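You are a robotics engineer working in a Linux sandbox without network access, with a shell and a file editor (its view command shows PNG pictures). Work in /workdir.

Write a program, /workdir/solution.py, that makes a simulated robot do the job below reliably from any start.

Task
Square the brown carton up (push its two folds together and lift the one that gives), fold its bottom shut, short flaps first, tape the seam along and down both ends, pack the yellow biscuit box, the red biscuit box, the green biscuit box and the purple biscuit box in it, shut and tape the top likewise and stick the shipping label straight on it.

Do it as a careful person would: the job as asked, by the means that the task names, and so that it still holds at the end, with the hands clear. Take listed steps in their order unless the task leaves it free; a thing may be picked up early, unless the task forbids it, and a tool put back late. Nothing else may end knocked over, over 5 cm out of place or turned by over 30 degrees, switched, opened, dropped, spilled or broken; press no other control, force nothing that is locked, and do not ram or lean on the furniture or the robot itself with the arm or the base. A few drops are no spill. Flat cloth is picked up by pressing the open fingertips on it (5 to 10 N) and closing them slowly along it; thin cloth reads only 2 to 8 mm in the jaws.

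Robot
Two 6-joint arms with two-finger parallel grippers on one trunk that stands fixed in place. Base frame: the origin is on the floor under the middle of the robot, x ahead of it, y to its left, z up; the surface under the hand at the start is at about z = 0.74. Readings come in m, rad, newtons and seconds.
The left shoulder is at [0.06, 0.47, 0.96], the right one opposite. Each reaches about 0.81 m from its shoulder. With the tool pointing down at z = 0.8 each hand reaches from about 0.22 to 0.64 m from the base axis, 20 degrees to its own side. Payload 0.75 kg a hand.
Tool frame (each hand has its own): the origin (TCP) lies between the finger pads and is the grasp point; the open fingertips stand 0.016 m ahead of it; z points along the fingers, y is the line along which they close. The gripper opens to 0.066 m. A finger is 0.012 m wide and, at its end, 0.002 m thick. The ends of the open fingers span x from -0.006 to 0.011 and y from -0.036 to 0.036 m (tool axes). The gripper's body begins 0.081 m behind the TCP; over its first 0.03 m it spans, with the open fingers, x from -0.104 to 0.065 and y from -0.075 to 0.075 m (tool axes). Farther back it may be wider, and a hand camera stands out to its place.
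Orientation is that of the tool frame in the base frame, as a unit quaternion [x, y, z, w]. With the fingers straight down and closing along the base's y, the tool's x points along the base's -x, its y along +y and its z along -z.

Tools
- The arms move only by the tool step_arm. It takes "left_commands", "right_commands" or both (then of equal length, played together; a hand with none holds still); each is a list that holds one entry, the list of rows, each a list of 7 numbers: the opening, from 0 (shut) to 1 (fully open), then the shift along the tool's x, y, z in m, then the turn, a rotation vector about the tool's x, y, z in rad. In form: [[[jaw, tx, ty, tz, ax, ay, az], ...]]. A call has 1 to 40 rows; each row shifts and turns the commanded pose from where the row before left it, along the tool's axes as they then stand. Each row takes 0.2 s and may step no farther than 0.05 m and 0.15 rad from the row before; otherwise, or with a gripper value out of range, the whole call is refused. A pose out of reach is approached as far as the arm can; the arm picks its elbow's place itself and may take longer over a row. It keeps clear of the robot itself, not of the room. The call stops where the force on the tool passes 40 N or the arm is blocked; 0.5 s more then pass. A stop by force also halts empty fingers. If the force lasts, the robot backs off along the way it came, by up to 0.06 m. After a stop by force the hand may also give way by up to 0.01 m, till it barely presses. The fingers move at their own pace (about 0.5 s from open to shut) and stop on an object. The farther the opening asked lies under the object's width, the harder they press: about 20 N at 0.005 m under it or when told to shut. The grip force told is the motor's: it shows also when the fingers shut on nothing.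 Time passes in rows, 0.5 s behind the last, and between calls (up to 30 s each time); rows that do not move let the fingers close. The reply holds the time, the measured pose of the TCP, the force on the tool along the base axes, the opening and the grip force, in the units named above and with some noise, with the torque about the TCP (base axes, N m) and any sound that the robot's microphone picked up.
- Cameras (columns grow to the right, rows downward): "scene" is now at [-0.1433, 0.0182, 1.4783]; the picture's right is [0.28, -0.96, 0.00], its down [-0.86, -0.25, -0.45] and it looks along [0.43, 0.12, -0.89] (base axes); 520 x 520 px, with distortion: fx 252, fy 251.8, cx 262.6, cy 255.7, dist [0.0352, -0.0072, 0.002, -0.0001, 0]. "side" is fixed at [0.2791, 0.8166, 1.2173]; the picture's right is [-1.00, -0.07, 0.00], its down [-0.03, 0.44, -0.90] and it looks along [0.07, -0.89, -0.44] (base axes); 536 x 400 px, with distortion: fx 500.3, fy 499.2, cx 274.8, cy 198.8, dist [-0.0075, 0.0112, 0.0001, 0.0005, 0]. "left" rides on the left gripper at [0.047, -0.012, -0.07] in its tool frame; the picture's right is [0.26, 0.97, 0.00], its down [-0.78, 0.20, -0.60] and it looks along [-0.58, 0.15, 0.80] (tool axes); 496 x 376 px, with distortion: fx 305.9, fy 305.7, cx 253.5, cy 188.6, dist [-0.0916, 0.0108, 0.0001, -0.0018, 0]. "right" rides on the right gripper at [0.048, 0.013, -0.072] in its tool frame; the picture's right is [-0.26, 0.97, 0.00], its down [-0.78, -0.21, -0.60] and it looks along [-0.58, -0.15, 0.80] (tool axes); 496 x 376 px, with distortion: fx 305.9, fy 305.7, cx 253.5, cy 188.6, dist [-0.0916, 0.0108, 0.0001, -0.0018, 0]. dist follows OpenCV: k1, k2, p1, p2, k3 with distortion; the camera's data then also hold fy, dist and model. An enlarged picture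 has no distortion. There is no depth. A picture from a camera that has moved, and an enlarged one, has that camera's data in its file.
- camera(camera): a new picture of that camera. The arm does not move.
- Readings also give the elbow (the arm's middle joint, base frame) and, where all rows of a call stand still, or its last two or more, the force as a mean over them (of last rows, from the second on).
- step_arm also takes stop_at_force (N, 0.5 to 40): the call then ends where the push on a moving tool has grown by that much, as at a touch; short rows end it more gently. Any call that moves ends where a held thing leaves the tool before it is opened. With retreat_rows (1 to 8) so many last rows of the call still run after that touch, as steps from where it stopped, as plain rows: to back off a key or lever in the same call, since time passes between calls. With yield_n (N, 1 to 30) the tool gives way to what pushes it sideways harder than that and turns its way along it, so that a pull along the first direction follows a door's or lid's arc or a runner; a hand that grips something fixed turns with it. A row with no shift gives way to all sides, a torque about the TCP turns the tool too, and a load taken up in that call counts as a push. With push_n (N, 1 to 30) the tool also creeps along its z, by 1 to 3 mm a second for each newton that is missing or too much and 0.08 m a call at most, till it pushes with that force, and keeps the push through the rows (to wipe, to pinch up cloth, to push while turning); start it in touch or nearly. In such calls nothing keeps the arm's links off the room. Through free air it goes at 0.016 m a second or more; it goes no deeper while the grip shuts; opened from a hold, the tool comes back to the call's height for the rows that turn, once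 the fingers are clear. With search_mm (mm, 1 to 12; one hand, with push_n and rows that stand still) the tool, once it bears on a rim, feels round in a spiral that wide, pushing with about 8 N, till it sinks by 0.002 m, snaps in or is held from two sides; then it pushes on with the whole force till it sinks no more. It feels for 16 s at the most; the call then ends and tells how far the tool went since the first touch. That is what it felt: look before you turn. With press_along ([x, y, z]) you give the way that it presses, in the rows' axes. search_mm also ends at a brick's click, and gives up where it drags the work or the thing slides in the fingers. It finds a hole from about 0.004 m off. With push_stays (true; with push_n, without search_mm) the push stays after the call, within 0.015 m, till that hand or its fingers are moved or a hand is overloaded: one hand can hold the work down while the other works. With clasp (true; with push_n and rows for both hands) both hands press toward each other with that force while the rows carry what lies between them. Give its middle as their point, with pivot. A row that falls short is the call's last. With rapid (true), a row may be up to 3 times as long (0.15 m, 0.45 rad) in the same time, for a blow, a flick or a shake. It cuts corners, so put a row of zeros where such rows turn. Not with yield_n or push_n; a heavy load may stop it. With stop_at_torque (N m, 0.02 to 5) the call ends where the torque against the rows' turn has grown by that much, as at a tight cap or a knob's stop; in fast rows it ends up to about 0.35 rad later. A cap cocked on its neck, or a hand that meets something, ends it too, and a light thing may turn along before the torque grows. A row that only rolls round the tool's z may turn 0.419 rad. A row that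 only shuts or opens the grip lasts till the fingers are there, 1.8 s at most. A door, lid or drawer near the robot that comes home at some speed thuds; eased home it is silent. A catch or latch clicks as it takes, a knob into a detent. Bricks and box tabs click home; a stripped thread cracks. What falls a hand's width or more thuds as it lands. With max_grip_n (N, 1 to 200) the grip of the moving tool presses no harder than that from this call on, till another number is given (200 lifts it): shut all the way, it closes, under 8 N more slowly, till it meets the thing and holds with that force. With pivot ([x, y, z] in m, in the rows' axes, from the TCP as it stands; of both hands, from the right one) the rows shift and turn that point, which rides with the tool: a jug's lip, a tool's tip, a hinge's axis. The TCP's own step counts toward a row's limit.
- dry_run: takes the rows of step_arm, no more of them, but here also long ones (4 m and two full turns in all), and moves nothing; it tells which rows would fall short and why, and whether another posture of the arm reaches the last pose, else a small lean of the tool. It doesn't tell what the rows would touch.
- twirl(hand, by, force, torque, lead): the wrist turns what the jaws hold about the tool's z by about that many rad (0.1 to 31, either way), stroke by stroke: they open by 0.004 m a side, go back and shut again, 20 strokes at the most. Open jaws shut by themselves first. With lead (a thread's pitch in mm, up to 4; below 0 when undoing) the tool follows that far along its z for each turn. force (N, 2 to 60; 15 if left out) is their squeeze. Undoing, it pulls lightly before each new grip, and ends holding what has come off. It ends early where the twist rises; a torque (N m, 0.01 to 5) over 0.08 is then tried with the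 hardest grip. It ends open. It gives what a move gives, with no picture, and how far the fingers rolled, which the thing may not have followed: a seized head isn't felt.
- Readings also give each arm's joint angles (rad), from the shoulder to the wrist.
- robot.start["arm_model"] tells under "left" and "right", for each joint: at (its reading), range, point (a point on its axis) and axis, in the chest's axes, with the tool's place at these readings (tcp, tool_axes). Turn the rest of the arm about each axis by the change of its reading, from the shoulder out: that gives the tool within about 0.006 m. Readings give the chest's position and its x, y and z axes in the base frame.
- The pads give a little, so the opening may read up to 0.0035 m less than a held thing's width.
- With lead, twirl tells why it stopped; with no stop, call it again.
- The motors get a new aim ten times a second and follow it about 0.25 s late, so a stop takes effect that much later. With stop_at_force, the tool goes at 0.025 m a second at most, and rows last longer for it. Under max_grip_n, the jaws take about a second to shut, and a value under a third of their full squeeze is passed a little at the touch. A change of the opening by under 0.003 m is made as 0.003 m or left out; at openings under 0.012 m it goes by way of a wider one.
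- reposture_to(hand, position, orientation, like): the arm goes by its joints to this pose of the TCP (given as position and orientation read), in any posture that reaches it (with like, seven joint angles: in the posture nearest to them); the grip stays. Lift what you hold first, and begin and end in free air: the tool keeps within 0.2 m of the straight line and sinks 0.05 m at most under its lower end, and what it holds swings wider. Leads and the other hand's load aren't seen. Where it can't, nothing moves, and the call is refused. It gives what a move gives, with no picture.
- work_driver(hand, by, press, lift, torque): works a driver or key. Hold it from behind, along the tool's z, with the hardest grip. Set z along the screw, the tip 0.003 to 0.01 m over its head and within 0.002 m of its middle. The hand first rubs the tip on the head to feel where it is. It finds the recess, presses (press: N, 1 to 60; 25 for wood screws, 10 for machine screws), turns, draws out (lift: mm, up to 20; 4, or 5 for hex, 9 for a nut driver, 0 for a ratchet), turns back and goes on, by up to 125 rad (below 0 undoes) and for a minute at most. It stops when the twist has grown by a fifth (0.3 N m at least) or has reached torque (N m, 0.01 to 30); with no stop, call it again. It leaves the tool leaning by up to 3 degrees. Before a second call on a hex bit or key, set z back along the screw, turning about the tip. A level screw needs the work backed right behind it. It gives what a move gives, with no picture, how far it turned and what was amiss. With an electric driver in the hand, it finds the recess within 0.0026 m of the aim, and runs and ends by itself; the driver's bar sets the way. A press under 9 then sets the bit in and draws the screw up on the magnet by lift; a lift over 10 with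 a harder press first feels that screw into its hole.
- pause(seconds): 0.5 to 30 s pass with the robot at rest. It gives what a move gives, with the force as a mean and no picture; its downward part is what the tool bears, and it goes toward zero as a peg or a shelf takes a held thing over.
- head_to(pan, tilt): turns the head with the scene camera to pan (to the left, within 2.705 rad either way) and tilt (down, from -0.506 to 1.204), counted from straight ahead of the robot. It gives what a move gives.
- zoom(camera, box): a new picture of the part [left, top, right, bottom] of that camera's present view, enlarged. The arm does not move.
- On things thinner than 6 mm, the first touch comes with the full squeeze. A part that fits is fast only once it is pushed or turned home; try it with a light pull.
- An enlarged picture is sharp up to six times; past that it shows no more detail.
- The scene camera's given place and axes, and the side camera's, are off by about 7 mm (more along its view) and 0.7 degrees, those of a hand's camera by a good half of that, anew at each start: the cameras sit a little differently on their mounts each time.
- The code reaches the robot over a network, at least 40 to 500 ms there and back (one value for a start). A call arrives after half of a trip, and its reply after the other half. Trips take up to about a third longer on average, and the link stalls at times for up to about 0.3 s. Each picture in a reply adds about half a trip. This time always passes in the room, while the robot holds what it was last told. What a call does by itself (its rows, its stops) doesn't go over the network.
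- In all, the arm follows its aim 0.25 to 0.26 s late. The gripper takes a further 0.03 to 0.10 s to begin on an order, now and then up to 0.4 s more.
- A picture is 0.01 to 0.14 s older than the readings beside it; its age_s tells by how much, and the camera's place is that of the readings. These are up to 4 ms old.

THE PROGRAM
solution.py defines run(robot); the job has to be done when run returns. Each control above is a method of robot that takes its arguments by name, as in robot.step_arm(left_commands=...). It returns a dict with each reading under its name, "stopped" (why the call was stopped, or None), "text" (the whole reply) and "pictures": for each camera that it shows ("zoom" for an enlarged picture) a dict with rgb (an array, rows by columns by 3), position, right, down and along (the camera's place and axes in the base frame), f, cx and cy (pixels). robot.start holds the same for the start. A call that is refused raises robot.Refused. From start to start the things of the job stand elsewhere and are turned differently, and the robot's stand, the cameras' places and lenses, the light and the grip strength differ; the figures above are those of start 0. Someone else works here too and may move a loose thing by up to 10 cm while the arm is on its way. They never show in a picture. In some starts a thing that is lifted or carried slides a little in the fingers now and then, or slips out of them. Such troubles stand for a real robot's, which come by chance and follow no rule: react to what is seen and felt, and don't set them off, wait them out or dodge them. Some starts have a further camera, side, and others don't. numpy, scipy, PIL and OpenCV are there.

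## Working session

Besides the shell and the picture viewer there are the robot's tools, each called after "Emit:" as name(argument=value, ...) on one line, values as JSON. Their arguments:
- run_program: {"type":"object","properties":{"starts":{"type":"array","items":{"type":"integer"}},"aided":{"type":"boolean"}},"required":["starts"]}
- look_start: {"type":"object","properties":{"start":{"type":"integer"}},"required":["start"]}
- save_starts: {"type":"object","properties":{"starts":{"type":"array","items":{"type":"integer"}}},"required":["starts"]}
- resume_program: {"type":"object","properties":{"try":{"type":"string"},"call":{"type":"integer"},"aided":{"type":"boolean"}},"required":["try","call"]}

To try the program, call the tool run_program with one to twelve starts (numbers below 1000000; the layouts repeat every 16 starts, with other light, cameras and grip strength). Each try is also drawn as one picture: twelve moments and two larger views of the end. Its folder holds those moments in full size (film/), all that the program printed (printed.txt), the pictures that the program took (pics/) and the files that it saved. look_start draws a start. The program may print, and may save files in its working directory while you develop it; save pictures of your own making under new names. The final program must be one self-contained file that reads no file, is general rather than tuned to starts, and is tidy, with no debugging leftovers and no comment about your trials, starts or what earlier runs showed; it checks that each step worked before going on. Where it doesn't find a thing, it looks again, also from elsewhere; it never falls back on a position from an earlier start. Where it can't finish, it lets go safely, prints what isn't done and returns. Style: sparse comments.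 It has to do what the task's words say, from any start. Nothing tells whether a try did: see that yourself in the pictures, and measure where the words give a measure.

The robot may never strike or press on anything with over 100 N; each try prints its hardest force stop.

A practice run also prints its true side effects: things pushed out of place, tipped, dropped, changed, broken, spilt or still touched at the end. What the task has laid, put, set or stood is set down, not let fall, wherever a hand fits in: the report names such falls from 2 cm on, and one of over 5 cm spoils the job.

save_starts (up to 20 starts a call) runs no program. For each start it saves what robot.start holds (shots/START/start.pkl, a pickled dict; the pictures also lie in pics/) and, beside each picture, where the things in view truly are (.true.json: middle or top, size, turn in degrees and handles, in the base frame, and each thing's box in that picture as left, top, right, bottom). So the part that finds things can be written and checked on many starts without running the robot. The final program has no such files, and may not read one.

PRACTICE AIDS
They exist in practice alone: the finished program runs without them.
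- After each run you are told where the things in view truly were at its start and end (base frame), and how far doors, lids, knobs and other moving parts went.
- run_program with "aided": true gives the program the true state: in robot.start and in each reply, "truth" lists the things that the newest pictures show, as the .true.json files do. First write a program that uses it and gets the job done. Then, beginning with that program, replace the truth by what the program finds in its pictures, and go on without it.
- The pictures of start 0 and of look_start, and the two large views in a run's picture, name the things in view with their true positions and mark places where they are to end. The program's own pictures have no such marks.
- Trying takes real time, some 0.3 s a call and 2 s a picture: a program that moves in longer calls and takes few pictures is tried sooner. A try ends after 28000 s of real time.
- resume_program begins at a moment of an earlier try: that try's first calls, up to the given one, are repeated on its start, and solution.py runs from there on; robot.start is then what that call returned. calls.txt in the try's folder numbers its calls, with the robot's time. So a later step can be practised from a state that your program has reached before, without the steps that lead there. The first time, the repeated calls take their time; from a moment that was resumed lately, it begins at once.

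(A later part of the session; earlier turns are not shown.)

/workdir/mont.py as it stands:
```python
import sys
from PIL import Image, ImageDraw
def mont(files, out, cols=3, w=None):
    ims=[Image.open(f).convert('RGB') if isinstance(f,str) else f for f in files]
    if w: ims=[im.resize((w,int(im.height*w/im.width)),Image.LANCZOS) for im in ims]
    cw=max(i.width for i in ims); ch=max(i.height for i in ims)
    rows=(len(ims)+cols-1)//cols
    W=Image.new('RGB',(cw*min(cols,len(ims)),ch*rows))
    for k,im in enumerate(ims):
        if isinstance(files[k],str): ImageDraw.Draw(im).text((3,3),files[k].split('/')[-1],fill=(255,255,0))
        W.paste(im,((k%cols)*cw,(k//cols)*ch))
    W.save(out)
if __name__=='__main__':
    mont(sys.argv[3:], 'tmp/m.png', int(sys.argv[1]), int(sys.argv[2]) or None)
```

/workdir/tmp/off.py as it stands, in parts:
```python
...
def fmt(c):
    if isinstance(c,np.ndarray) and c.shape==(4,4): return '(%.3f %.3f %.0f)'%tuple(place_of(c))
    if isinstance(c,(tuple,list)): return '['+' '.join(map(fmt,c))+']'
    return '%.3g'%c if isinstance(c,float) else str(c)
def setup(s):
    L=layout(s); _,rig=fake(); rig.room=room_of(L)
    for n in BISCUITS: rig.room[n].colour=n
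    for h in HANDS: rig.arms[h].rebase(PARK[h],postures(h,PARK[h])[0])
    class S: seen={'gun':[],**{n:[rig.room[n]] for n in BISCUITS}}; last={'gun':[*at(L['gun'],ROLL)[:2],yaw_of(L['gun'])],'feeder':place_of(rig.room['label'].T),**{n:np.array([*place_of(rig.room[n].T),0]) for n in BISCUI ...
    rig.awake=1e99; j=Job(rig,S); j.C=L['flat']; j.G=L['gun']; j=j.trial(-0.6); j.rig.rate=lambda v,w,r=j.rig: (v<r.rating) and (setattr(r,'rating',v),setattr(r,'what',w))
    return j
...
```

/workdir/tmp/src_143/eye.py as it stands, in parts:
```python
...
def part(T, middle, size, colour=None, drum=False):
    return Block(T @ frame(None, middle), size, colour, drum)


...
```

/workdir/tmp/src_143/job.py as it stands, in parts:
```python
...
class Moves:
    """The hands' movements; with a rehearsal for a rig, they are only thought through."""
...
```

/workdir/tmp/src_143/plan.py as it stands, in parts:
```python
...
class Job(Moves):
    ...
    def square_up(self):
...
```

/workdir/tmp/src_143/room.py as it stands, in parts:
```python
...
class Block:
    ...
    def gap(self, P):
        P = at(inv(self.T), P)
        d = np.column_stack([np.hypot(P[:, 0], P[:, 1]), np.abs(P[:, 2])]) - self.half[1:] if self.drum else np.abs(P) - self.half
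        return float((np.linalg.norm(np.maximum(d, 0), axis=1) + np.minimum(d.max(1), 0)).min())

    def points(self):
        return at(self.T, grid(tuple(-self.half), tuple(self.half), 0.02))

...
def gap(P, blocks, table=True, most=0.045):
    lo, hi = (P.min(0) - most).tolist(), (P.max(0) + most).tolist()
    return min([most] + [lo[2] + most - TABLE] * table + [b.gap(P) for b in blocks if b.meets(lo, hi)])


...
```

View /workdir/tmp/m.png

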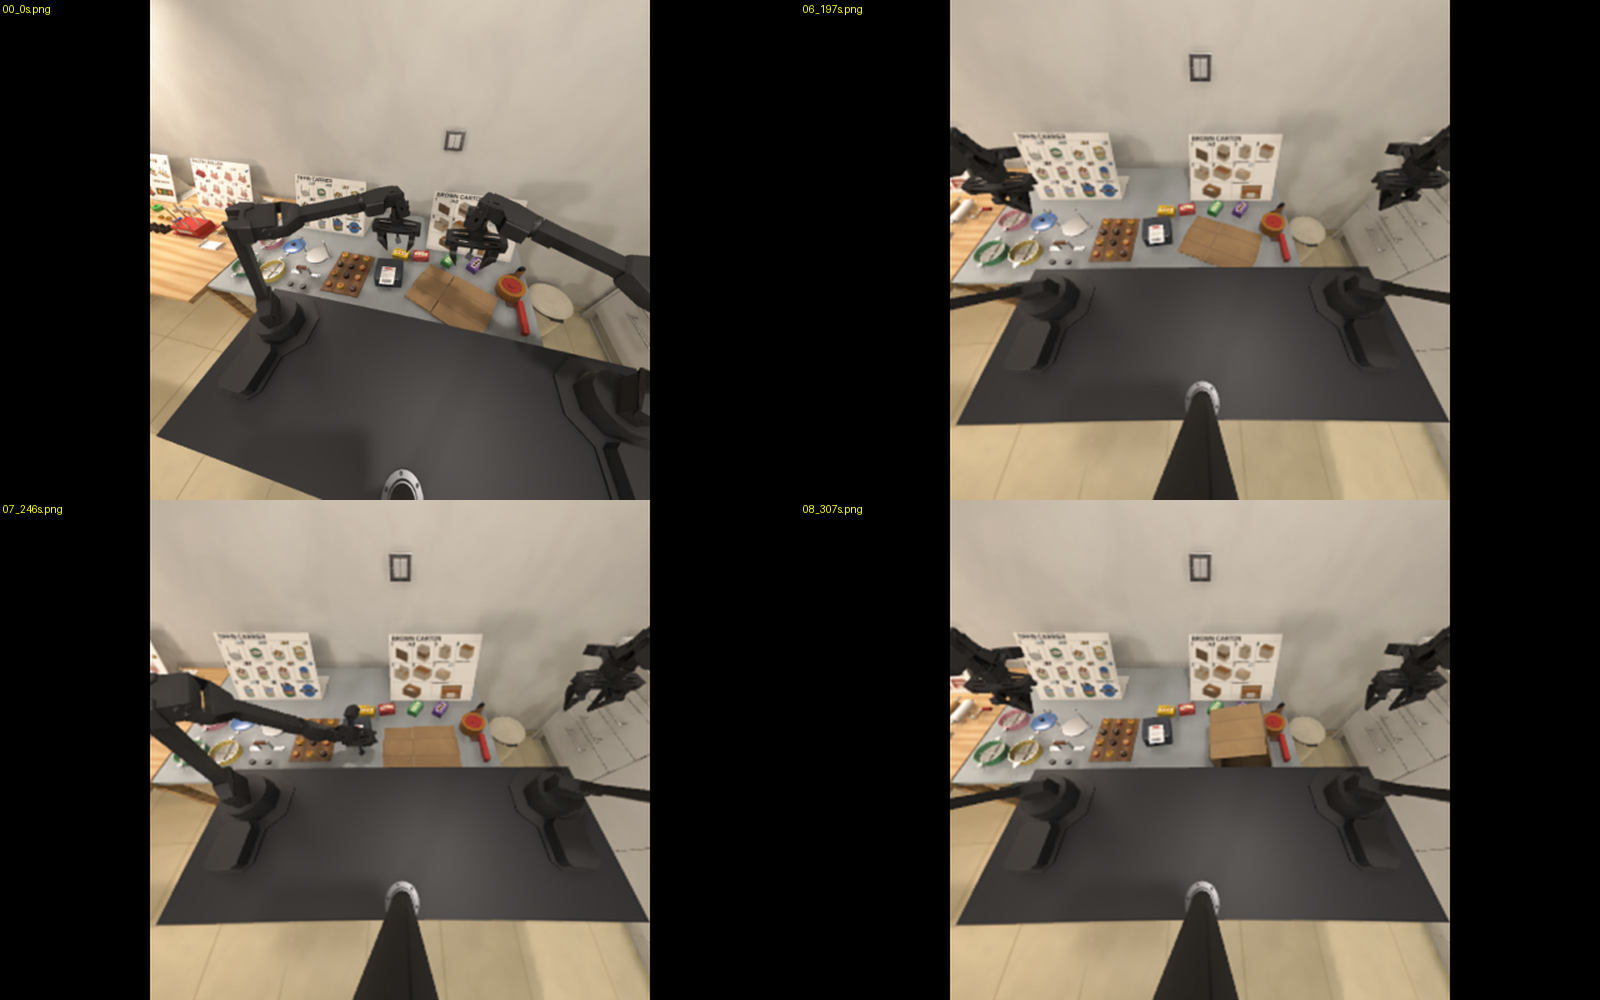

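```bash
cd /workdir && ls runs/143_start150/pics | grep png | sed -n 45,90p | tr '\n' ' '; python3 mont.py 3 560 runs/143_start150/pics/{148,155,189,190}_zoom.png runs/143_start150/pics/196_*.png runs/143_start150/film/11*.png
```

```text
098_right.png 101_right.png 105_right.png 108_right.png 112_right.png 115_right.png 119_right.png 121_zoom.png 122_zoom.png 123_zoom.png 124_zoom.png 125_zoom.png 126_zoom.png 128_zoom.png 129_zoom.png 130_zoom.png 131_zoom.png 132_zoom.png 134_zoom.png 135_zoom.png 136_zoom.png 137_zoom.png 138_zoom.png 142_zoom.png 151_zoom.png 168_zoom.png 169_zoom.png 170_zoom.png 171_zoom.png 172_zoom.png 173_zoom.png 174_zoom.png 182_zoom.png 220_zoom.png 221_zoom.png 222_zoom.png 223_zoom.png 228_right.png 234_left.png 246_zoom.png 247_zoom.png 248_zoom.png 249_zoom.png 250_zoom.png 251_zoom.png 252_zoom.png Traceback (most recent call last):
  File "/workdir/mont.py", line 14, in <module>
    mont(sys.argv[3:], 'tmp/m.png', int(sys.argv[1]), int(sys.argv[2]) or None)
    ~~~~^^^^^^^^^^^^^^^^^^^^^^^^^^^^^^^^^^^^^^^^^^^^^^^^^^^^^^^^^^^^^^^^^^^^^^^
  File "/workdir/mont.py", line 4, in mont
    ims=[Image.open(f).convert('RGB') if isinstance(f,str) else f for f in files]
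         ~~~~~~~~~~^^^
    fp = builtins.open(filename, "rb")
FileNotFoundError: [Errno 2] No such file or directory: 'runs/143_start150/pics/148_zoom.png'
```

View /workdir/tmp/m.png

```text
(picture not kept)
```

```bash
cd /workdir && sed -n 560,600p solution.py; sed -n 620,680p solution.py; grep -n "def perform" -B 45 -A 30 solution.py; cat O
```

```text
    pairs = sorted(((a, b) for a in exits(start) for b in exits(end)), key=lambda p: len(p[0][0]) + len(p[1][0]))
    best = (-1.0, None)
    for (a, gap_a), (b, gap_b) in pairs:
        if min(gap_a, gap_b) > best[0]:
            middle = sweep(hand, a[-1], b[-1])
            gaps = [clearance(q) for q in middle]
            inner = min(gaps[3:-3], default=spare) - spare + enough
            best = max(best, (min(gap_a, gap_b, inner, *gaps), a[1:] + middle + b[-2::-1]), key=lambda r: r[0])
            if best[0] >= enough:
                break
    return best[1]


class Rehearsal(Rig):
    """Goes through moves in thought, and rates them 1 if they leave enough room, else less."""

    def __init__(self, rig, floor):
        self.reply, self.keep_awake = rig.reply, rig.keep_awake
        self.keep_awake()
        self.room, self.load, self.arms = dict(rig.room), dict(rig.load), copy.deepcopy(rig.arms)
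        self.rating, self.floor = 1.0, floor
        self.in_the_way, self.swept = set(), [np.zeros((0, 3))]

    def rate(self, value, what):
        self.rating = min(self.rating, value)
        if self.rating <= self.floor:
            raise Failed(f"no room: {what}")

    def clear(self, P, what, spare, deck):
        self.swept.append(P[P[:, 2] < TABLE + 0.05])
        lo, hi = (P.min(0) - 0.02).tolist(), (P.max(0) + 0.02).tolist()
        for name, block in self.room.items():
            if name != "carton" and (deck or name != "deck") and block.meets(lo, hi):
                rating = block.gap(P) / (deck if name == "deck" else spare)
                if name not in BISCUITS:
                    self.rate(rating, f"{what} and {name}")
                elif rating < 0.7:
                    self.in_the_way.add(name)

    def fits(self, block):
        flat_lying = block.half[2] < 0.01

    def check_command(self, hand, lead=0.0):
        """The robot keeps clear of itself by the commanded pose, which is not the true one."""
        arm = self.arms[hand]
        P = hand_points(pose_for(hand, arm.q + lead, FAULTLESS), arm.jaw)
        self.rate((gap(P, [DECK], False, 0.002) + 0.005) / 0.007, f"{hand} command and deck")

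    def inspect(self, hand):
        arm = self.arms[hand]
        body, loads = at(arm.goal, BODY), [at(arm.goal, block.points()) for block in self.load[hand]]
        self.clear(hand_points(arm.goal, arm.jaw), f"{hand} hand", 0.012, 0.02 - 0.006 * (arm.goal[2, 3] < 0.85))
        self.rate((body[:, 2].min() - TABLE) / 0.015, f"{hand} hand and table")
        if body[:, 2].min() < 0.86:
            self.check_command(hand)
        for P in loads:
            self.clear(P, f"{hand} load", 0.012, 0.02)
        if np.linalg.norm(arm.goal[:3, 3] - self.goal(OTHER[hand])[:3, 3]) < 0.4:
            self.rate(gap(np.vstack([body, *loads]), self.blocks(OTHER[hand])[1:], False, 0.012) / 0.01, "the two arms")

    def travel(self, hand, end):
        self.arms[hand].rebase(pose_for(hand, end), end)
        self.inspect(hand)

    def pose(self, hand):
        return self.arms[hand].goal

    def listen(self):
        return "rip"

    def pause(self, seconds):
        pass

    def feel(self, *hands):
        self.move(**{h: shifted(self.goal(h), -0.006 * Z) for h in hands})

    def check_grip(self, hand, what, least, most):
        pass


# Hue with its half width, and least and most saturation, in light that makes the table grey.
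COLOURS = {"card": (31, 10, 0.27, 0.57), "tape": (30, 10, 0.57, 1.1), "red": (2, 14, 0.35, 1.1),
           "yellow": (50, 11, 0.47, 1.1), "green": (122, 35, 0.17, 1.1), "purple": (280, 40, 0.17, 1.1)}


class View:
    """A picture with its camera."""

    def __init__(self, pic, fix=np.eye(4), grey=128.0):
        self.rgb, self.brightest = (pic["rgb"] / grey).astype(np.float32), 247 / np.ravel(grey)[0]
        self.K = np.array([[pic["f"], 0, pic["cx"]], [0, pic.get("fy", pic["f"]), pic["cy"]], [0, 0, 1.0]])
        self.dist = np.array(pic.get("dist", np.zeros(5)), float)
        R = Rot.from_matrix(np.column_stack([pic["right"], pic["down"], pic["along"]])).as_matrix()
        self.T = frame(R, pic["position"]) @ fix
        self.eye = self.T[:3, 3]

    def project(self, P):
        c = at(inv(self.T), P)
        x, y = np.moveaxis(c[..., :2] / np.maximum(c[..., 2:], 1e-3), -1, 0)
        k1, k2, p1, p2 = self.dist[:4]
        r2 = np.minimum(x * x + y * y, 4)
        k = 1 + k1 * r2 + k2 * r2 * r2
1388-class Moves:
1389-    """The hands' movements; with a rehearsal for a rig, they are only thought through."""
1390-
1391-    def __init__(self, rig, sight):
1392-        self.rig, self.sight, self.plans = rig, sight, {}
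1393-        self.grip, self.notch, self.inset = gun_grip(SWING), 0.0005, 0.0
1394-
1395-    def trial(self, floor):
1396-        trial = copy.copy(self)
1397-        trial.rig = Rehearsal(self.rig, floor)
1398-        trial.sight = Foresight(trial.rig, self.sight)
1399-        return trial
1400-
1401-    def rating(self, step, choice, floor=0.0):
1402-        """How much room a step leaves, less something for each box in its way; no lower than floor."""
1403-        trial = self.trial(floor)
1404-        try:
1405-            step(trial, *choice)
1406-        except Failed:
1407-            return floor
1408-        return trial.rig.rating - 0.1 * len(trial.rig.in_the_way)
1409-
1410-    def choose(self, step, choices):
1411-        """The choice with the best rating, and that rating; early ones are preferred."""
1412-        best, merit, handicap = None, self.rig.floor, 0.0
1413-        for choice in choices:
1414-            handicap += 0.006 * (merit > 0.2)
1415-            if merit + handicap >= 0.9:
1416-                break
1417-            value = self.rating(step, choice, merit + handicap) - handicap
1418-            if value > merit + 1e-6:
1419-                best, merit = choice, value
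1420-        if best is None:
1421-            raise Failed("the hands have no room for it")
1422-        return best, merit
1423-
1424-    def plan(self, step, choices):
1425-        """Choose, but keep to an earlier plan as long as it holds."""
1426-        key = step.__qualname__, len(choices)
1427-        choice, promise = self.plans.get(key, (None, 0))
1428-        least = max(0.4, promise - 0.15, self.rig.floor)
1429-        if not (choice and any(all(map(np.allclose, choice, c)) for c in choices) and self.rating(step, choice, least) > least):
1430-            self.plans[key] = self.choose(step, choices)
1431-        return self.plans[key][0]
1432-
1433:    def perform(self, step, choices):
1434-        return step(self, *self.choose(step, choices)[0])
1435-
1436-    def both(self, pose, *steps, **options):
1437-        """Play pose(s, *step) with the left hand (s = 1) and the right."""
1438-        return self.rig.move(*[[pose(s, *np.atleast_1d(step)) for step in steps] for _, s in SIGNS], **options)
1439-
1440-    def enter_both(self, pose, *steps):
1441-        for hand, s in SIGNS:
1442-            self.rig.enter(hand, [pose(s, *np.atleast_1d(step)) for step in steps])
1443-
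1444-    def jaws(self, width, rest=1):
1445-        self.rig.move(jaw={h: width for h in HANDS}, rest=rest)
1446-
1447-    def pinch_both(self):
1448-        self.jaws(0, rest=2)
1449-        for hand in HANDS:
1450-            self.rig.check_grip(hand, "flap", 0.001, 0.005)
1451-
1452-    def lift_off(self, hand):
1453-        self.rig.go(hand, push=np.zeros(3))
1454-        self.rig.go(hand, shifted(self.rig.goal(hand), 0.04 * Z), speed=0.1)
1455-
1456-    def drag(self, F, goal, x, bulge):
1457-        """Press two fingertips on the flat carton and slide it to goal."""
1458-        rig, offset = self.rig, {1: 0 * Z, -1: 0 * Z}
1459-
1460-        def carton(share):
1461-            return shifted(blend(F, goal, share), bulge * sin(180 * share) * Y)
1462-
1463-        def finger(s, share, up=0.0):
#!/bin/bash
# ./O [-v] layouts : offline rehearsal on two cores
export OMP_NUM_THREADS=1 OPENBLAS_NUM_THREADS=1; v=""; [ "$1" = "-v" ] && { v=-v; shift; }
rm -f tmp/o_*.txt; echo "$@" | tr ' ' '\n' | timeout 570 xargs -P2 -I{} sh -c "python3 tmp/off.py $v {} > tmp/o_{}.txt 2>&1"
for s in "$@"; do cat tmp/o_$s.txt | sed 's/ 1.00  / 1 /g' | grep -v '^$'; done
```

```bash
cd /workdir && python3 mont.py 3 560 runs/143_start150/pics/{174,182,220,221}_zoom.png runs/143_start150/pics/228_right.png runs/143_start150/pics/234_left.png; cat tmp/off.py | head -70; grep -n "^def gun_parts" -A 14 solution.py; sed -n 1079,1100p solution.py
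```

```text
# think the whole job through on the layouts: python3 tmp/off.py [-v] 0 1 2
exec(open('tmp/ld.py').read()); exec(open('tmp/lays.py').read())
import time,os
Rig.enter=_enter
V='-v' in sys.argv
def short_(w): return w.replace('left','L').replace('right','R').replace(' hand','').replace(' and ','/').replace('the ','').replace(' cannot','!').replace('gun ','').replace(' ','')[:14]
_rate=Rehearsal.rate
def rate(s,v,what):
    if v<s.rating: s.what=what
    _rate(s,v,what)
Rehearsal.rate=rate; Rehearsal.what=''
def fmt(c):
    if isinstance(c,np.ndarray) and c.shape==(4,4): return '(%.3f %.3f %.0f)'%tuple(place_of(c))
    if isinstance(c,(tuple,list)): return '['+' '.join(map(fmt,c))+']'
    return '%.3g'%c if isinstance(c,float) else str(c)
def setup(s):
    L=layout(s); _,rig=fake(); rig.room=room_of(L)
    for n in BISCUITS: rig.room[n].colour=n
    for h in HANDS: rig.arms[h].rebase(PARK[h],postures(h,PARK[h])[0])
    class S: seen={'gun':[],**{n:[rig.room[n]] for n in BISCUITS}}; last={'gun':[*at(L['gun'],ROLL)[:2],yaw_of(L['gun'])],'feeder':place_of(rig.room['label'].T),**{n:np.array([*place_of(rig.room[n].T),0]) for n in BISCUITS}}
    rig.awake=1e99; j=Job(rig,S); j.C=L['flat']; j.G=L['gun']; j=j.trial(-0.6); j.rig.rate=lambda v,w,r=j.rig: (v<r.rating) and (setattr(r,'rating',v),setattr(r,'what',w))
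    return j
def note(self,*w):
    if self is TOP[0] and (w[0].startswith(('rated','aside','packing'))) and V: print('    ',*map(fmt,w))
    elif self is TOP[0] and w[0]=='aside': print('aside',w[1],end=' ')
Moves.note=note; TOP=[None]
Foresight.contents=lambda s,C: {n for n in BISCUITS if n not in s.rig.room}
Foresight.between_fingers=lambda s,h,b: b
Foresight.whiteness=lambda s,*a: float('label' not in s.rig.room)
Rehearsal.opening=lambda s,h: 0.05
from collections import Counter as Cnt
WHY=Cnt(); _fi=Failed.__init__
def fi(self,m):
    _fi(self,m); f=sys._getframe(1); names=[]
    while f: names.append(f.f_code.co_name); f=f.f_back
    mv=[n for n in names if n in vars(Moves) and n not in ('both','enter_both','roll','poise','choose','perform','plan','rating','park','jaws')]
    if 'for it' not in m: WHY[(mv or ['-'])[0]+':'+short_(m.replace('no room: ','').split('[')[0].split(' its')[0])]+=1
Failed.__init__=fi
if __name__=='__main__':
  for s in [int(a) for a in sys.argv[1:] if a.isdigit()]:
    j=TOP[0]=setup(s); work=list(WORK.items())[1:]; print('==',s,end='\n' if V else ' ')
    for n,(name,step) in enumerate(work):
        if n>=int(os.environ.get('TO',99)): break
        t0=time.time(); j.rig.rating=1; j.rig.what=''; j.rig.in_the_way=set(); WHY.clear()
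        try:
            if n==0 and 'TO' not in os.environ: j.make_room(*[w[1] for w in work[:7]])
            step(j)
        except Failed as e: print(name,'FAILED',e,WHY.most_common(6)); break
        if V and j.rig.rating<0.7: print('    why',WHY.most_common(5))
        print(f'{step.__name__} {j.rig.rating:.2f}',short_(j.rig.what),*j.rig.in_the_way,f'{time.time()-t0:.0f}s',end='\n' if V else ' | ',flush=True)
    print()
854:def gun_parts(G):
855-    return [part(G, [0.001, 0, 0], [0.12, 0.022, 0.026], "red"), part(G, ROLL, [0.1075, 0.1075, 0.0487], "tape", True),
856-            part(G, ROLL, [0.072, 0.072, 0.051], "red", True), part(G, ROLLER, [0.024, 0.024, 0.05], "dark", True),
857-            part(G, [0.145, -0.012, -0.0275], [0.2, 0.07, 0.003])]
858-
859-
860-def gun_blocks(G):
861-    return [part(G, [0.01, 0, 0], [0.14, 0.024, 0.03]), part(G, ROLL, [0.108, 0.108, 0.058], drum=True),
862-            part(G, [0.19, -0.015, 0], [0.114, 0.062, 0.058])]
863-
864-
865-def feeder_parts(x, y, yaw):
866-    L = flat(x, y, LABEL_TOP, yaw)
867-    return [Block(L, LABEL, "white"), part(L, [0.043, 0, -0.038], [0.108, 0.118, 0.074], "dark"),
868-            part(L, [-0.016, 0, -0.002], [0.01, 0.1, 0.002])]
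    def gun(self):
        def lying(x, y, yaw):
            return flat(x, y, GUN_HEIGHT, yaw) @ frame(None, -ROLL)

        def elsewhere(view):
            places = self.spots("gun", view, ["tape", "red"], GUN_HEIGHT + 0.01, (0.1, 0.1), count=2)
            return [(x, y, yaw) for x, y, _ in places for yaw in range(-60, 61, 20)]

        G = lying(*self.find("gun", lambda *p: gun_parts(lying(*p)), self.last.get("gun"), (0.01, 0.01, 8), 0.2, elsewhere))
        self.rig.room.update(zip(GUN_PIECES, gun_blocks(G)))
        return G

    def held_gun(self, grip, swings=(0,)):
        """The tool's pose in the frame of the gun that it holds, starting from the last such pose."""
        tool = self.rig.pose("right")

        def gun(swing, pry, twist, x, y, z):
            return tool @ motion(PINCH, 0, 0, 0, 0, swing, 0) @ motion(PINCH, 0, 0, 0, pry, 0, twist) @ inv(grip) @ frame(None, [x, y, z])

        view = self.zoom(at(tool @ inv(grip), [0.11, 0, 0]), 0.2)
        screens = [b for b in self.screens("gun") if not np.allclose(b.T, tool @ HAND[0].T)]
        x, share = max((fit([view], lambda *p: gun_parts(gun(*p)), [swing] + [0] * 5, [8, 3, 3, 0.005, 0.0015, 0.0015], screens)
```

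View /workdir/tmp/m.png

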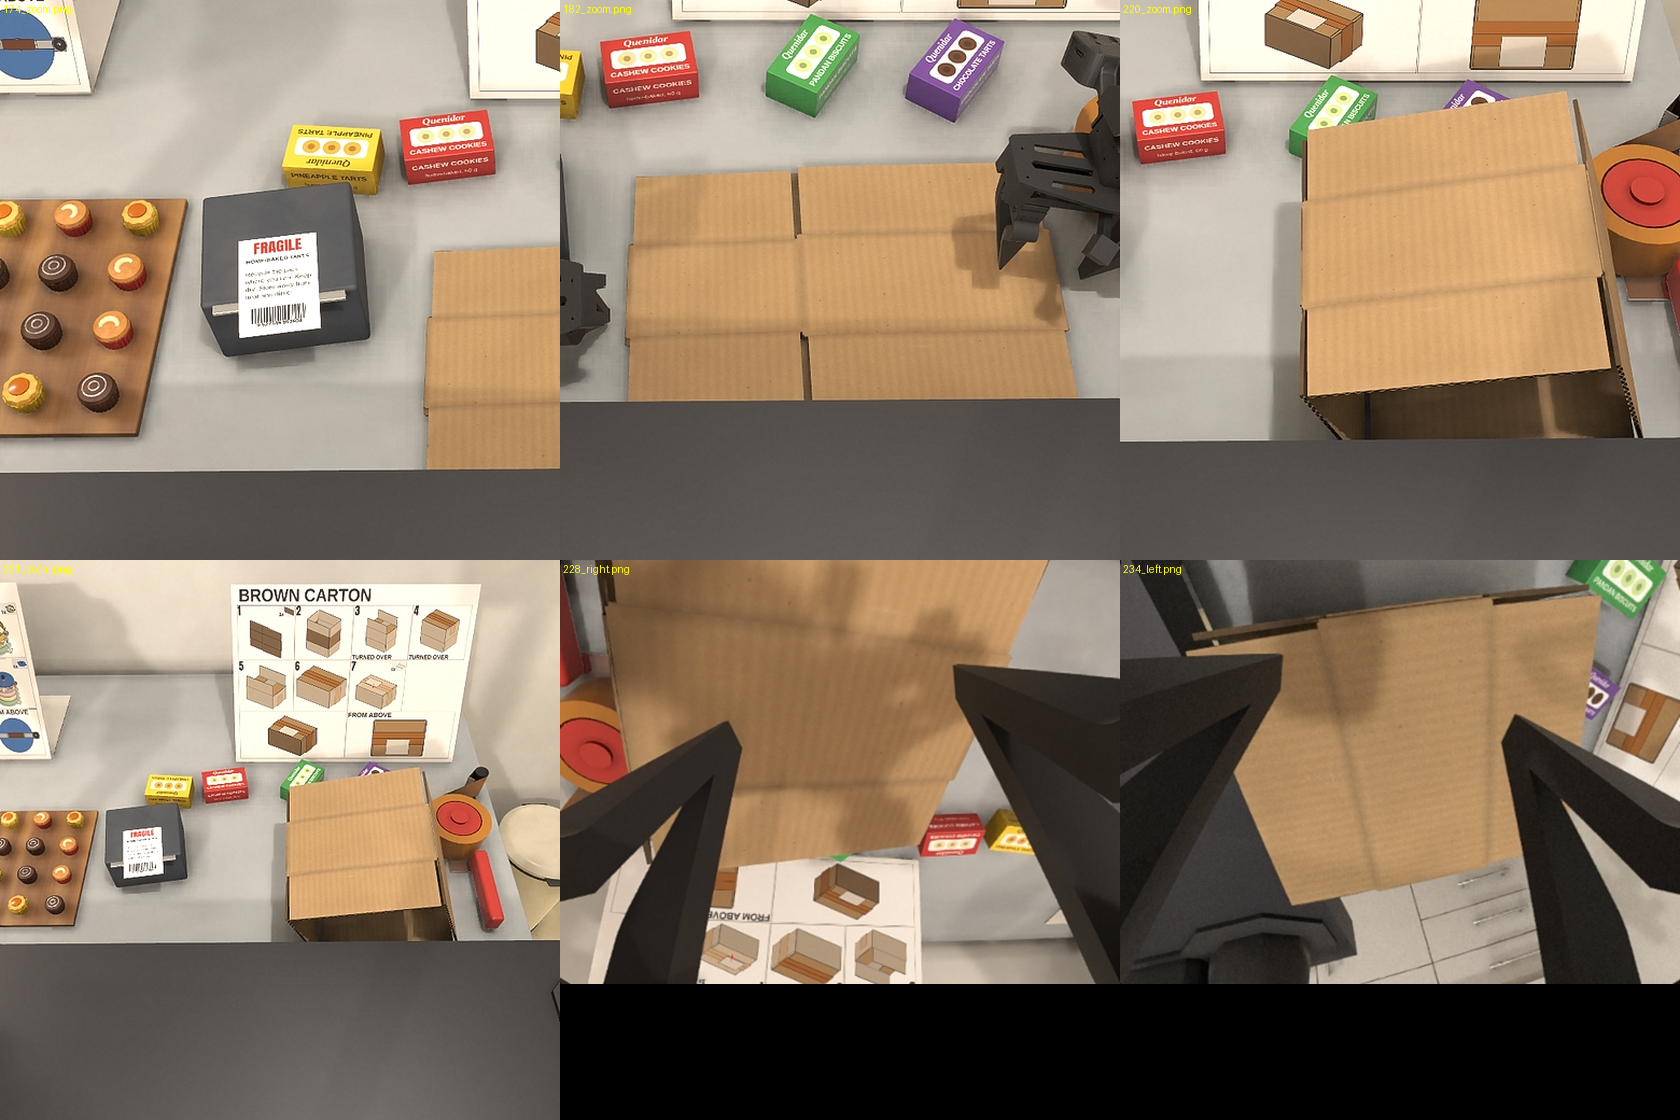

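```bash
cd /workdir && cat > tmp/sq.py <<'EOF'
exec(open('tmp/off.py').read().split("if __name__")[0])
_sq=Moves.square
def sq(self,F,start,travel,x,forward):
    C=_sq(self,F,start,travel,x,forward)
    if self is TOP[0]:
        P=part(C,[0,0,0.07],[0.227,0.21,0.14]).points()
        g={n:round(b.gap(P)*1000) for n,b in self.rig.room.items() if n not in('carton','deck') and b.gap(P)<0.06}
        print('F',fmt(F),'travel',travel,x,forward,'C',fmt(C),g,end=' ')
    return C
Moves.square=sq
for s in [int(a) for a in sys.argv[1:]]:
    j=TOP[0]=setup(s); j.rig.rating=1; j.rig.what=''; j.rig.in_the_way=set(); t0=time.time()
    print('==',s,end=' ')
    try: j.square_up()
    except Failed as e: print('FAILED',e,end=' ')
    print(f'{j.rig.rating:.2f}',j.rig.what,j.rig.in_the_way,f'{time.time()-t0:.0f}s',flush=True)
EOF
export OMP_NUM_THREADS=1 OPENBLAS_NUM_THREADS=1; nproc; (timeout 250 python3 tmp/sq.py 6 0 1 2 3 4 5 7 > tmp/a.txt 2>&1 &) ; timeout 250 python3 tmp/sq.py 8 9 10 11 12 13 14 15 > tmp/b.txt 2>&1; sleep 3; cat tmp/a.txt tmp/b.txt | cut -c1-220
```

```text
1
== 6 F (0.320 0.000 0) travel 0.12 -0.03 30 C (0.320 -0.120 0) {'gun roll': 54, 'purple': 54} 0.65 left hand and table set() 14s
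== 0 F (0.320 0.110 0) travel 0.12 -0.025 21 C (0.320 -0.010 0) {'gun roll': 38, 'red': 9, 'green': 51, 'purple': -15} 0.95 carton and gun roll {'purple', 'red'} 37s
== 1 F (0.335 0.010 0) travel 0.09 -0.025 15 C (0.335 -0.080 0) {'yellow': 27, 'red': 51, 'green': -15} 0.99 left joints {'green'} 8s
== 2 F (0.335 -0.070 0) travel 0.03 -0.025 0 C (0.335 -0.100 0) {'green': 37, 'purple': 37} 1.00  {'red'} 6s
== 3 F (0.330 0.002 0) travel 0.06 -0.025 15 C (0.330 -0.058 0) {'yellow': 46, 'red': 31, 'green': 31} 1.00  set() 2s
== 4 F (0.335 -0.050 0) travel 0.06 -0.025 0 C (0.335 -0.110 0) {} 1.00  set() 2s
== 5 F (0.330 -0.098 0) travel 0.03 -0.03 30 C (0.330 -0.128 0) {'yellow': 31, 'red': 31, 'green': 31, 'purple': 57} 0.65 left hand and table set() 9s
== 8 F (0.335 0.020 0) travel 0.09 -0.025 15 C (0.335 -0.070 0) {'red': 35, 'green': 23} 1.00  {'yellow'} 7s
== 9 F (0.333 -0.030 -2) travel 0.06 0 0 C (0.331 -0.090 -2) {} 1.00  set() 1s
== 10 F (0.335 0.050 0) travel 0.12 -0.025 15 C (0.335 -0.070 0) {'gun roll': 52} 1.00  set() 12s
== 11 F (0.335 -0.080 0) travel 0.03 -0.025 0 C (0.335 -0.110 0) {'feeder': 49, 'yellow': 27, 'red': 32, 'green': 37, 'purple': 46} 1.00  {'purple', 'yellow'} 21s
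== 12 F (0.335 0.100 0) travel 0.12 -0.025 0 C (0.335 -0.020 0) {'gun roll': 40, 'purple': 58} 1.00  set() 1s
== 13 F (0.350 -0.030 0) travel 0.06 -0.025 0 C (0.350 -0.090 0) {} 1.00  set() 5s
== 14 F (0.350 0.130 8) travel 0.12 0 0 C (0.367 0.011 8) {'red': 49, 'green': 46, 'purple': 48} 1.00  set() 1s
== 15 F (0.335 0.110 0) travel 0.12 -0.025 0 C (0.335 -0.010 0) {'gun roll': 49, 'red': 36, 'green': 47, 'purple': 55} 1.00  {'purple', 'yellow'} 28s
```

```bash
cd /workdir && ls -d runs/127_start* runs/139_start* | head -20; grep -n "square\|carton" runs/127_start*/log.txt | grep -v "^.*truth" | sed -n 1,24p | cut -c1-220
```

```text
runs/127_start27
runs/127_start70
runs/127_start73
runs/127_start80
runs/127_start81
runs/127_start83
runs/127_start84
runs/127_start86
runs/127_start94
runs/127_start95
runs/139_start109
runs/139_start111
runs/139_start118
runs/127_start27/log.txt:4:  24 see carton [0.317 -0.117 -13.4 3.17] 0.81 ?
runs/127_start27/log.txt:8:  109 see carton [0.317 -0.117 -13.4 3.14] 0.81 ?
runs/127_start27/log.txt:10:## step 1 squaring the carton try 0 call 112 t=154 real=330
runs/127_start27/log.txt:15:  163 see carton [0.317 -0.117 -13.4 3.16] 0.81 ?
runs/127_start27/log.txt:19:  187 see carton [0.334 -0.0768 0.143 3.45] 0.81 ?
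runs/127_start27/log.txt:20:square [(0.334 -0.077 0) 2 0.03 -0.025 0] cp 193
runs/127_start27/log.txt:49:  233 see carton [0.322 -0.109 1.74 88.8] 0.72 ?
runs/127_start27/log.txt:51:  241 see carton [0.321 -0.109 1.71 88.8] 0.73 ?
runs/127_start27/log.txt:52:  258 see carton [0.309 -0.013 0.302 90 1.43 1.01 -2.41 0.207] 0.83 ?
runs/127_start27/log.txt:54:  265 see carton [0.309 -0.013 0.406 90.1 1.73 1.03 -2.47 0.159] 0.84 ?
runs/127_start27/log.txt:55:  280 see carton [0.309 -0.0133 0.494 91 2.41 80.5 -3.02 80.1] 0.84 ?
runs/127_start27/log.txt:56:  302 see carton [0.314 -0.0312 28.4 90.3 40 83.1 39.1 88.6] 0.79 ?
runs/127_start27/log.txt:58:  309 see carton [0.314 -0.0312 28.5 90.3 40.2 81.2 39.3 88.8] 0.80 ?
runs/127_start27/log.txt:61:  318 see carton [0.314 -0.0307 28.2 89.7 90 90 90 90] 0.73 0.315 -0.032 28 th90 
runs/127_start27/log.txt:70:  360 see carton [0.315 -0.0309 27.8 90.2 89.9 90 89.9 90] 0.69 0.315 -0.032 28 th90 lb91 rb91
runs/127_start27/log.txt:88:  406 see carton [0.315 -0.031 28.4 90.2 87.4 90 84 90] 0.75 ?
runs/127_start27/log.txt:93:  425 see carton [0.315 -0.0312 28.5 90.2 89.8 90 89.9 90] 0.75 ?
runs/127_start27/log.txt:94:  438 see carton [0.331 -0.0107 1.15 90.2 89.8 90 89.9 90] 0.74 ?
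runs/127_start27/log.txt:95:  453 see carton [0.341 -0.0111 2.04 90.3] 0.84 ?
runs/127_start27/log.txt:97:  460 see carton [0.341 -0.011 2.08 90.2] 0.82 ?
runs/127_start27/log.txt:98:  477 see carton [0.281 -0.0112 -0.142 89.9 1.49 0.0835 -0.93 0.819] 0.83 ?
runs/127_start27/log.txt:100:  485 see carton [0.281 -0.0112 -0.189 89.9 1.77 -0.013 -0.964 0.885] 0.83 ?
runs/127_start27/log.txt:101:  503 see carton [0.282 -0.0102 0.941 89.8 -46 0.0521 -1.63 -0.277] 0.87 ?
runs/127_start27/log.txt:103:  504 see carton [0.282 -0.0102 1 89.8 -46.8 0.0842 -1.77 -0.313] 0.87 ?
```

```bash
cd /workdir && for d in runs/127_start* runs/139_start* runs/140_start*; do [ -f $d/log.txt ] && { echo -n "$d: "; awk '/^square \[/{s=$0; f=1} f&&/see carton/{print s, " -> ", $0; f=0}' $d/log.txt | cut -c1-150; }; done; ls -d runs/*_start{6,22,38,54,70,86,102,118,134,150} 2>/dev/null | tr '\n' ' '; echo; sed -n 24,50p runs/139_start118/log.txt | cut -c1-200
```

```text
runs/127_start27: square [(0.334 -0.077 0) 2 0.03 -0.025 0] cp 193  ->    233 see carton [0.322 -0.109 1.74 88.8] 0.72 ?
runs/127_start70: square [(0.321 -0.021 -0) 2 0.09 -0.03 30] cp 174  ->    214 see carton [0.326 -0.144 9.69 90.3] 0.69 ?
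runs/127_start73: square [(0.334 -0.030 -2) 2 0.06 0 0] cp 119  ->    161 see carton [0.332 -0.0917 -2 82.6] 0.73 ?
runs/127_start80: square [(0.337 0.119 -0) 2 0.12 -0.035 27] cp 200  ->    242 see carton [0.33 -0.0314 5.37 87.8] 0.67 ?
runs/127_start81: square [(0.337 -0.018 -0) 2 0.06 -0.025 15] cp 172  ->    214 see carton [0.331 -0.0801 4.85 89.1] 0.78 ?
runs/127_start83: square [(0.334 0.002 -0) 2 0.09 -0.025 15] cp 119  ->    162 see carton [0.322 -0.0909 5.94 88.5] 0.73 ?
runs/127_start84: square [(0.338 -0.051 1) 2 0.06 -0.025 0] cp 149  ->    190 see carton [0.336 -0.127 2.42 78.6] 0.78 ?
runs/127_start86: square [(0.320 -0.020 0) 2 0.09 -0.035 27] cp 179  ->    220 see carton [0.327 -0.145 8.47 90.6] 0.80 ?
runs/127_start94: square [(0.352 0.120 5) 2 0.12 0 0] cp 120  ->    163 see carton [0.372 0.021 5.3 88.4] 0.12 ?
square [(0.356 0.162 5) 2 0.12 0 0] cp 183  ->    226 see carton [0.369 0.0291 4.1 83.9] 0.82 ?
runs/127_start95: square [(0.336 0.109 1) 2 0.12 -0.025 0] cp 216  ->    259 see carton [0.339 -0.023 5.8 91.1] 0.82 ?
runs/139_start109: square [(0.335 -0.028 1) 2 0.06 0 0] cp 186  ->    228 see carton [0.34 -0.0852 2.59 86.5] 0.81 ?
runs/139_start111: square [(0.335 0.108 1) 2 0.12 -0.025 0] cp 183  ->    260 see carton [0.332 0.0987 4.6 2.95] 0.82 ?
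square [(0.332 0.111 1) 2 0.12 -0.025 0] cp 289  ->    332 see carton [0.328 -0.0191 2.33 82.9] 0.72 ?
runs/139_start118: square [(0.321 -0.019 -1) 2 0.09 -0.03 30] cp 177  ->    218 see carton [0.33 -0.143 7.69 90.6] 0.76 ?
runs/080_start6 runs/087_start6 runs/089_start6 runs/090_start22 runs/093_start22 runs/096_start38 runs/111_start54 runs/112_start54 runs/113_start54 runs/114_start70 runs/115_start70 runs/116_start70 runs/123_start86 runs/127_start70 runs/127_start86 runs/131_start102 runs/135_start102 runs/137_start118 runs/139_start118 runs/140_start118 runs/142_start134 runs/143_start134 runs/143_start150 
  185 L 11.4 z7.8 [-1 1 -1] [-3  4  5] R -11.1 z3.7 [2 -1 1] [2 1 4]
  186 L 11.8 z6.4 [-1 0 -1] [-3  3  4] R -11.3 z2.4 [2 -1 1] [1 0 3]
  187 L 11.6 z5.3 [-1 0 -2] [-3  3  4] R -11.3 z0.8 [2 -1 1] [2 0 6]
  188 L 10.9 z5.2 [-1 1 -3] [-6  5  7] R -11.1 z0.7 [2 -1 -0] [ 0 -2 11]
  189 L 10.7 z5.0 [-1 1 -4] [-7 11 14] R -11.3 z0.6 [2 -1 -2] [-1 -5 18]
  190 L 10.5 z5.0 [-1 2 -4] [-7 10 14] R -11.3 z0.5 [2 -1 -3] [-6 -7 23]
  felt [4.99 0.484]
  191 L 13.3 z5.3 [-1 -1 -0] [-6  8 12] R -10.9 z7.2 [3 -1 1] [ 0 -1  5]
  192 L 13.1 z5.3 [-1 -1 -0] [-6  8 12] R -6.8 z8.1 [2 -1 0] [-5 -5  2]
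  193 L 13.0 z5.3 [-1 -1 -0] [-6  8 11] R -4.0 z7.9 [1 -1 1] [-5 -4  2]
  194 L 12.8 z5.3 [-2 -1 -0] [-6  8 11] R -1.1 z8.7 [0 -1 1] [-5 -4  3]
  195 L 12.6 z5.1 [-2 -1 -0] [-6  7 10] R 4.2 z7.7 [0 -0 2] [-5 -5  2]
  196 L 12.4 z5.1 [-2 -0 -0] [-4  6 11] R 10.3 z8.4 [2 -0 2] [-4 -5  3]
  197 L 12.1 z5.1 [-2 -0 -0] [-5 12  9] R 12.4 z9.2 [2 -0 1] [ -6 -11   3]
  198 L 11.7 z5.1 [-2 0 -0] [-4 10  6] R 13.2 z17.8 [0 -0 0] [ 0 -9 -6]
  ahead 6 0.472
  199 L 12.2 z5.1 [-4 -0 -0] [-4 26  6] R 14.8 z22.8 [-1 -2 -1] [ -2 -22  -5]
  ahead 7.5 1.12
  200 L 11.7 z5.1 [-4 0 -0] [-4 20  4] R 16.4 z35.3 [-1 -1 -1] [  0 -18  -5]
  ahead 13 0.831
  ahead 20 0.621
  ahead 30 1.5
  ahead 45 11.8
  ahead 60 9.5
  ahead 75 8.77
  ahead 90 9.53
  ahead 105 4.83
```

```bash
cd /workdir && cat B; cat src/dev.py | head -120
```

```text
#!/bin/bash
# ./B 'dict(...)' : build the practice program with these options; src/exp.py is appended if EXP=1
cd /workdir; cat src/core.py src/room.py src/eye.py src/sight.py src/job.py src/plan.py src/dev.py $([ -n "$EXP" ] && echo src/exp.py) > solution.py
echo "OPTIONS = dict($1)" >> solution.py; python3 -m pyflakes solution.py 2>/dev/null | grep -v "imported but\|redefinition"; python3 -c "import ast;ast.parse(open('solution.py').read())"


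import json, pickle, os, sys, types, traceback, time
np.set_printoptions(precision=4, suppress=True, linewidth=220)
_LOG = open("log.txt", "w")
TRUTH, CALLS, OPT = {}, [0], {"watch": False}
def log(*a):
    print(*a, file=_LOG, flush=True)
def fmt(c):
    if isinstance(c, np.ndarray) and c.shape == (4, 4): return '(%.3f %.3f %.0f)' % tuple(place_of(c))
    if isinstance(c, (tuple, list, np.ndarray)): return '[' + ' '.join(map(fmt, c)) + ']'
    return '%.3g' % c if isinstance(c, (float, np.floating)) else str(c)
def mm(v): return '[' + ' '.join('%.0f' % (1000 * x) for x in v) + ']'
class Counter:
    def __init__(self, robot):
        self._r, self.start, self.Refused = robot, robot.start, robot.Refused
    def __getattr__(self, k):
        f = getattr(self._r, k)
        def call(**kw):
            CALLS[0] += 1
            r = f(**kw)
            if k in ("zoom", "camera") and "truth" in r:
                TRUTH.clear(); TRUTH.update({t["name"].replace("brown carton ", "").replace(" biscuit box", ""): t for t in r["truth"]})
            hs = " ".join(l for l in r["text"].split("\n") if l.startswith("heard"))
            if r.get("stopped"): log(f"!! {CALLS[0]} {k}", r["stopped"][:100], hs)
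            elif hs: log(f"   {CALLS[0]}", hs[:100])
            if k == "step_arm":
                extra = [l for l in r["text"].split("\n") if l.strip() and not l.startswith(("time_s", "left_", "right_", "chest", "head", "left joints", "right joints", "truth", "heard", "stop"))]
                if extra: log(f"?? {CALLS[0]}", str(extra)[:250])
            return r
        return call
def true_box():
    t = TRUTH
    th = [t[k]["now"] if k != "back wall" else 180 - t[k]["now"] for k in ("right wall", "left wall", "back wall") if k in t]
    th = th[0] if th else 90.0
    c, s = cos(th), sin(th)
    o = np.array([-0.067 * c, 0.067 * s, 0])
    loc = {"left wall": (0.1 - 0.134 * c, 0.134 * s, 0), "right wall": (-0.1, 0, 0), "back wall": (-0.1 - 0.134 * c, 0.134 * s, 0)}
    for e, sg in (("bottom", -1), ("top", 1)):
        loc.update({f"front {e} flap": (0, -0.0015, sg * 0.0455), f"back {e} flap": (-0.134 * c, 0.134 * s + 0.0015, sg * 0.0455),
                    f"left {e} flap": (0.1015 - 0.067 * c, 0.067 * s, sg * 0.042), f"right {e} flap": (-0.1015 - 0.067 * c, 0.067 * s, sg * 0.042)})
    A, B = [], []
    for k, p in loc.items():
        if k in t: A.append(np.array(p) - o); B.append(t[k]["pivot"])
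        if k in t and k.endswith("wall"): A.append(np.array(p) - o - 0.06 * Z); B.append(t[k]["pivot"] + 0.06 * np.array(t[k]["axis"]))
    if "brown carton" in t: A.append(np.array([0, -0.0015, 0]) - o); B.append(t["brown carton"]["centre"])
    A, B = np.array(A), np.array(B); assert len(A) >= 3
    R = Rot.align_vectors(B - B.mean(0), A - A.mean(0))[0].as_matrix()
    return frame(R, B.mean(0) - R @ A.mean(0)), th
def true_carton():
    try: K, th = true_box()
    except Exception: return "?"
    p = at(K, [0.067 * cos(th), -0.067 * sin(th), 0]) if abs(K[2, 2]) < 0.5 else K[:3, 3]
    fl = " ".join(f"{k[0]}{k.split()[1][0]}{v['now']:.0f}" for k, v in sorted(TRUTH.items(), key=lambda kv: kv[0].split()[1:] + [kv[0]]) if k.endswith("flap") and abs(v["now"]) > 3)
    fl = fl.replace("bb90 ", "").replace("fb90 ", "").replace("lb90 ", "").replace("rb90", "")
    tilt = min(np.degrees(np.arccos(min(1, abs(K[2, k])))) for k in (1, 2))
    return f"{p[0]:.3f} {p[1]:.3f} {wrap(yaw_of(K) - 90, 180):.0f} th{th:.0f}" + (f" tilt{tilt:.0f} z{K[2, 3]:.3f}" if tilt > 2 else "") + " " + fl
def true_gun(rig):
    g = TRUTH["red tape gun"]; h = np.array(g["handles"][0]); d = np.array(g["centre"]) - h
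    return frame(Rot.align_vectors([unit(d), rig.pose("right")[:3, 1]], [unit([0.093, 0.017, 0]), Y], weights=[100, 1])[0].as_matrix(), h)
_fit, LAST = fit, []
def fit(views, model, guess, doubt, screens=()):
    x, share = _fit(views, model, guess, doubt, screens); LAST.append((views[0], model(*x), screens, share)); del LAST[:-40]
    return x, share
def overlay(name, v, parts, screens):
    im = np.clip(v.rgb * 130, 0, 255).astype(np.uint8).copy()
    for u, w in v.outline(parts, screens)[2]: cv2.circle(im, (int(round(u)), int(round(w))), 1, (0, 255, 255), -1)
    cv2.imwrite(f"v{CALLS[0]:04d}_{name.replace(' ', '_')}.jpg", im[..., ::-1])
def sight_note(self, name, *w):
    if name in HANDS: return (w[0] < 7 or w[1] > 0.9) and log("  align", name, *map(fmt, w[:3]))
    if name == "contents": return log(f"  {CALLS[0]} contents", w[0])
    if name == "tape":
        im = np.clip(w[0].rgb * 150, 0, 255).astype(np.uint8).copy()
        for u, v in w[0].project(w[1]): cv2.circle(im, (int(round(u)), int(round(v))), 1, (0, 255, 255), -1)
        cv2.imwrite(f"v{CALLS[0]:04d}_tape.jpg", im[..., ::-1])
        return log(f"  {CALLS[0]} tape", *(["%.2f" % v for v in w[2]] if w[2].max() > 0.75 else ["ok %.2f" % w[2].max()]))
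    x, share, t = w[0], w[1], ""
    for v, parts, screens, s in LAST[::-1]:
        if s == share: overlay(name, v, parts, screens); break
    if name.startswith("confirm"):
        if (share > 0.45 and np.hypot(*x[:2]) < 0.0055) or w[2] <= 25: return
    elif name == "carton": t = true_carton()
    elif name in TRUTH:
        b = TRUTH[name]; e = x[:2] - b["centre"][:2]; a = wrap(x[2] - b["yaw"], 180); t = f"err {mm(e)} {a:.0f}"
        if np.linalg.norm(e) < 0.003 and abs(a) < 4 and share > 0.6: return
    elif name == "gun" and "red tape gun" in TRUTH:
        g = TRUTH["red tape gun"]; t = f"err {mm(x[:2] - at(flat(*g['handles'][0], g['yaw']), ROLL)[:2])} {x[2] - g['yaw']:.0f}"
    elif name in ("feeder", "label") and "shipping label" in TRUTH:
        b = TRUTH["shipping label"]; t = f"true {b['centre']} {b['yaw']} {b['tilt']}"
    elif name == "held":
        if "red tape gun" not in TRUTH: return
        G = true_gun(self.rig); E = LAST[-1][1][3].T[:3, 3]; H = inv(self.rig.pose("right")) @ G
        return log(f"  {CALLS[0]} held {share:.2f} err", mm(E - at(G, ROLLER)), "psi", round(np.degrees(np.arctan2(H[0, 0], H[2, 0]))))
    log(f"  {CALLS[0]} see {name}", fmt(x), f"{share:.2f}", *w[2:], t)
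Sight.note = sight_note
def job_note(self, tag, *w):
    rig = self.rig
    if isinstance(rig, Rehearsal): return
    if tag == "step":
        log(f"## step {w[0]} {list(WORK)[w[0]]} try {w[1]} call {CALLS[0]} t={rig.reply['time_s']:.0f} real={time.time() - T0:.0f}")
        if not w[1]: checkpoint(self, w[0])
        if w[0] >= OPT.get("stop", 99) or w[1] >= OPT.get("tries", 9): raise SystemError("stop")
    elif tag == "trouble":
        log("!! TROUBLE", CALLS[0], str(w[0])[:110], [f.name for f in traceback.extract_tb(w[0].__traceback__)[1:] if f.name not in ("play", "move", "go", "both", "perform")])
        peek(self, "trouble")
    elif w or tag.startswith("rated"):
        if not tag.endswith("1.00") or "rehearse" in tag: log("  " + tag, *map(fmt, w))
    else:
        out = [f"  {CALLS[0]} {tag}: lag"] + [mm(rig.lag(h)) for h in HANDS] + ["o", *[round(1000 * rig.opening(h), 1) for h in HANDS]]
        if OPT["watch"]:
            peek(self, tag); out += [true_carton()]
            if "red tape gun" in TRUTH and TRUTH["red tape gun"]["centre"][2] > 0.78:
                D = inv(self.C) @ true_gun(rig); out += ["roller", mm(at(D, ROLLER)), "lean", round(np.degrees(np.arctan2(-D[1, 0], -D[2, 0])))]
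            log(*out)
Moves.note = job_note
def peek(job, tag, size=0.26):
    if "scene" not in job.sight.grey: return
    v = job.sight.zoom(np.array([0.36, -0.04, 0.86]), size)
    cv2.imwrite(f"v{CALLS[0]:04d}_{''.join(c for c in tag if c.isalpha())[:10]}.jpg", np.clip(v.rgb * 130, 0, 255).astype(np.uint8)[..., ::-1])
def as_module():
```

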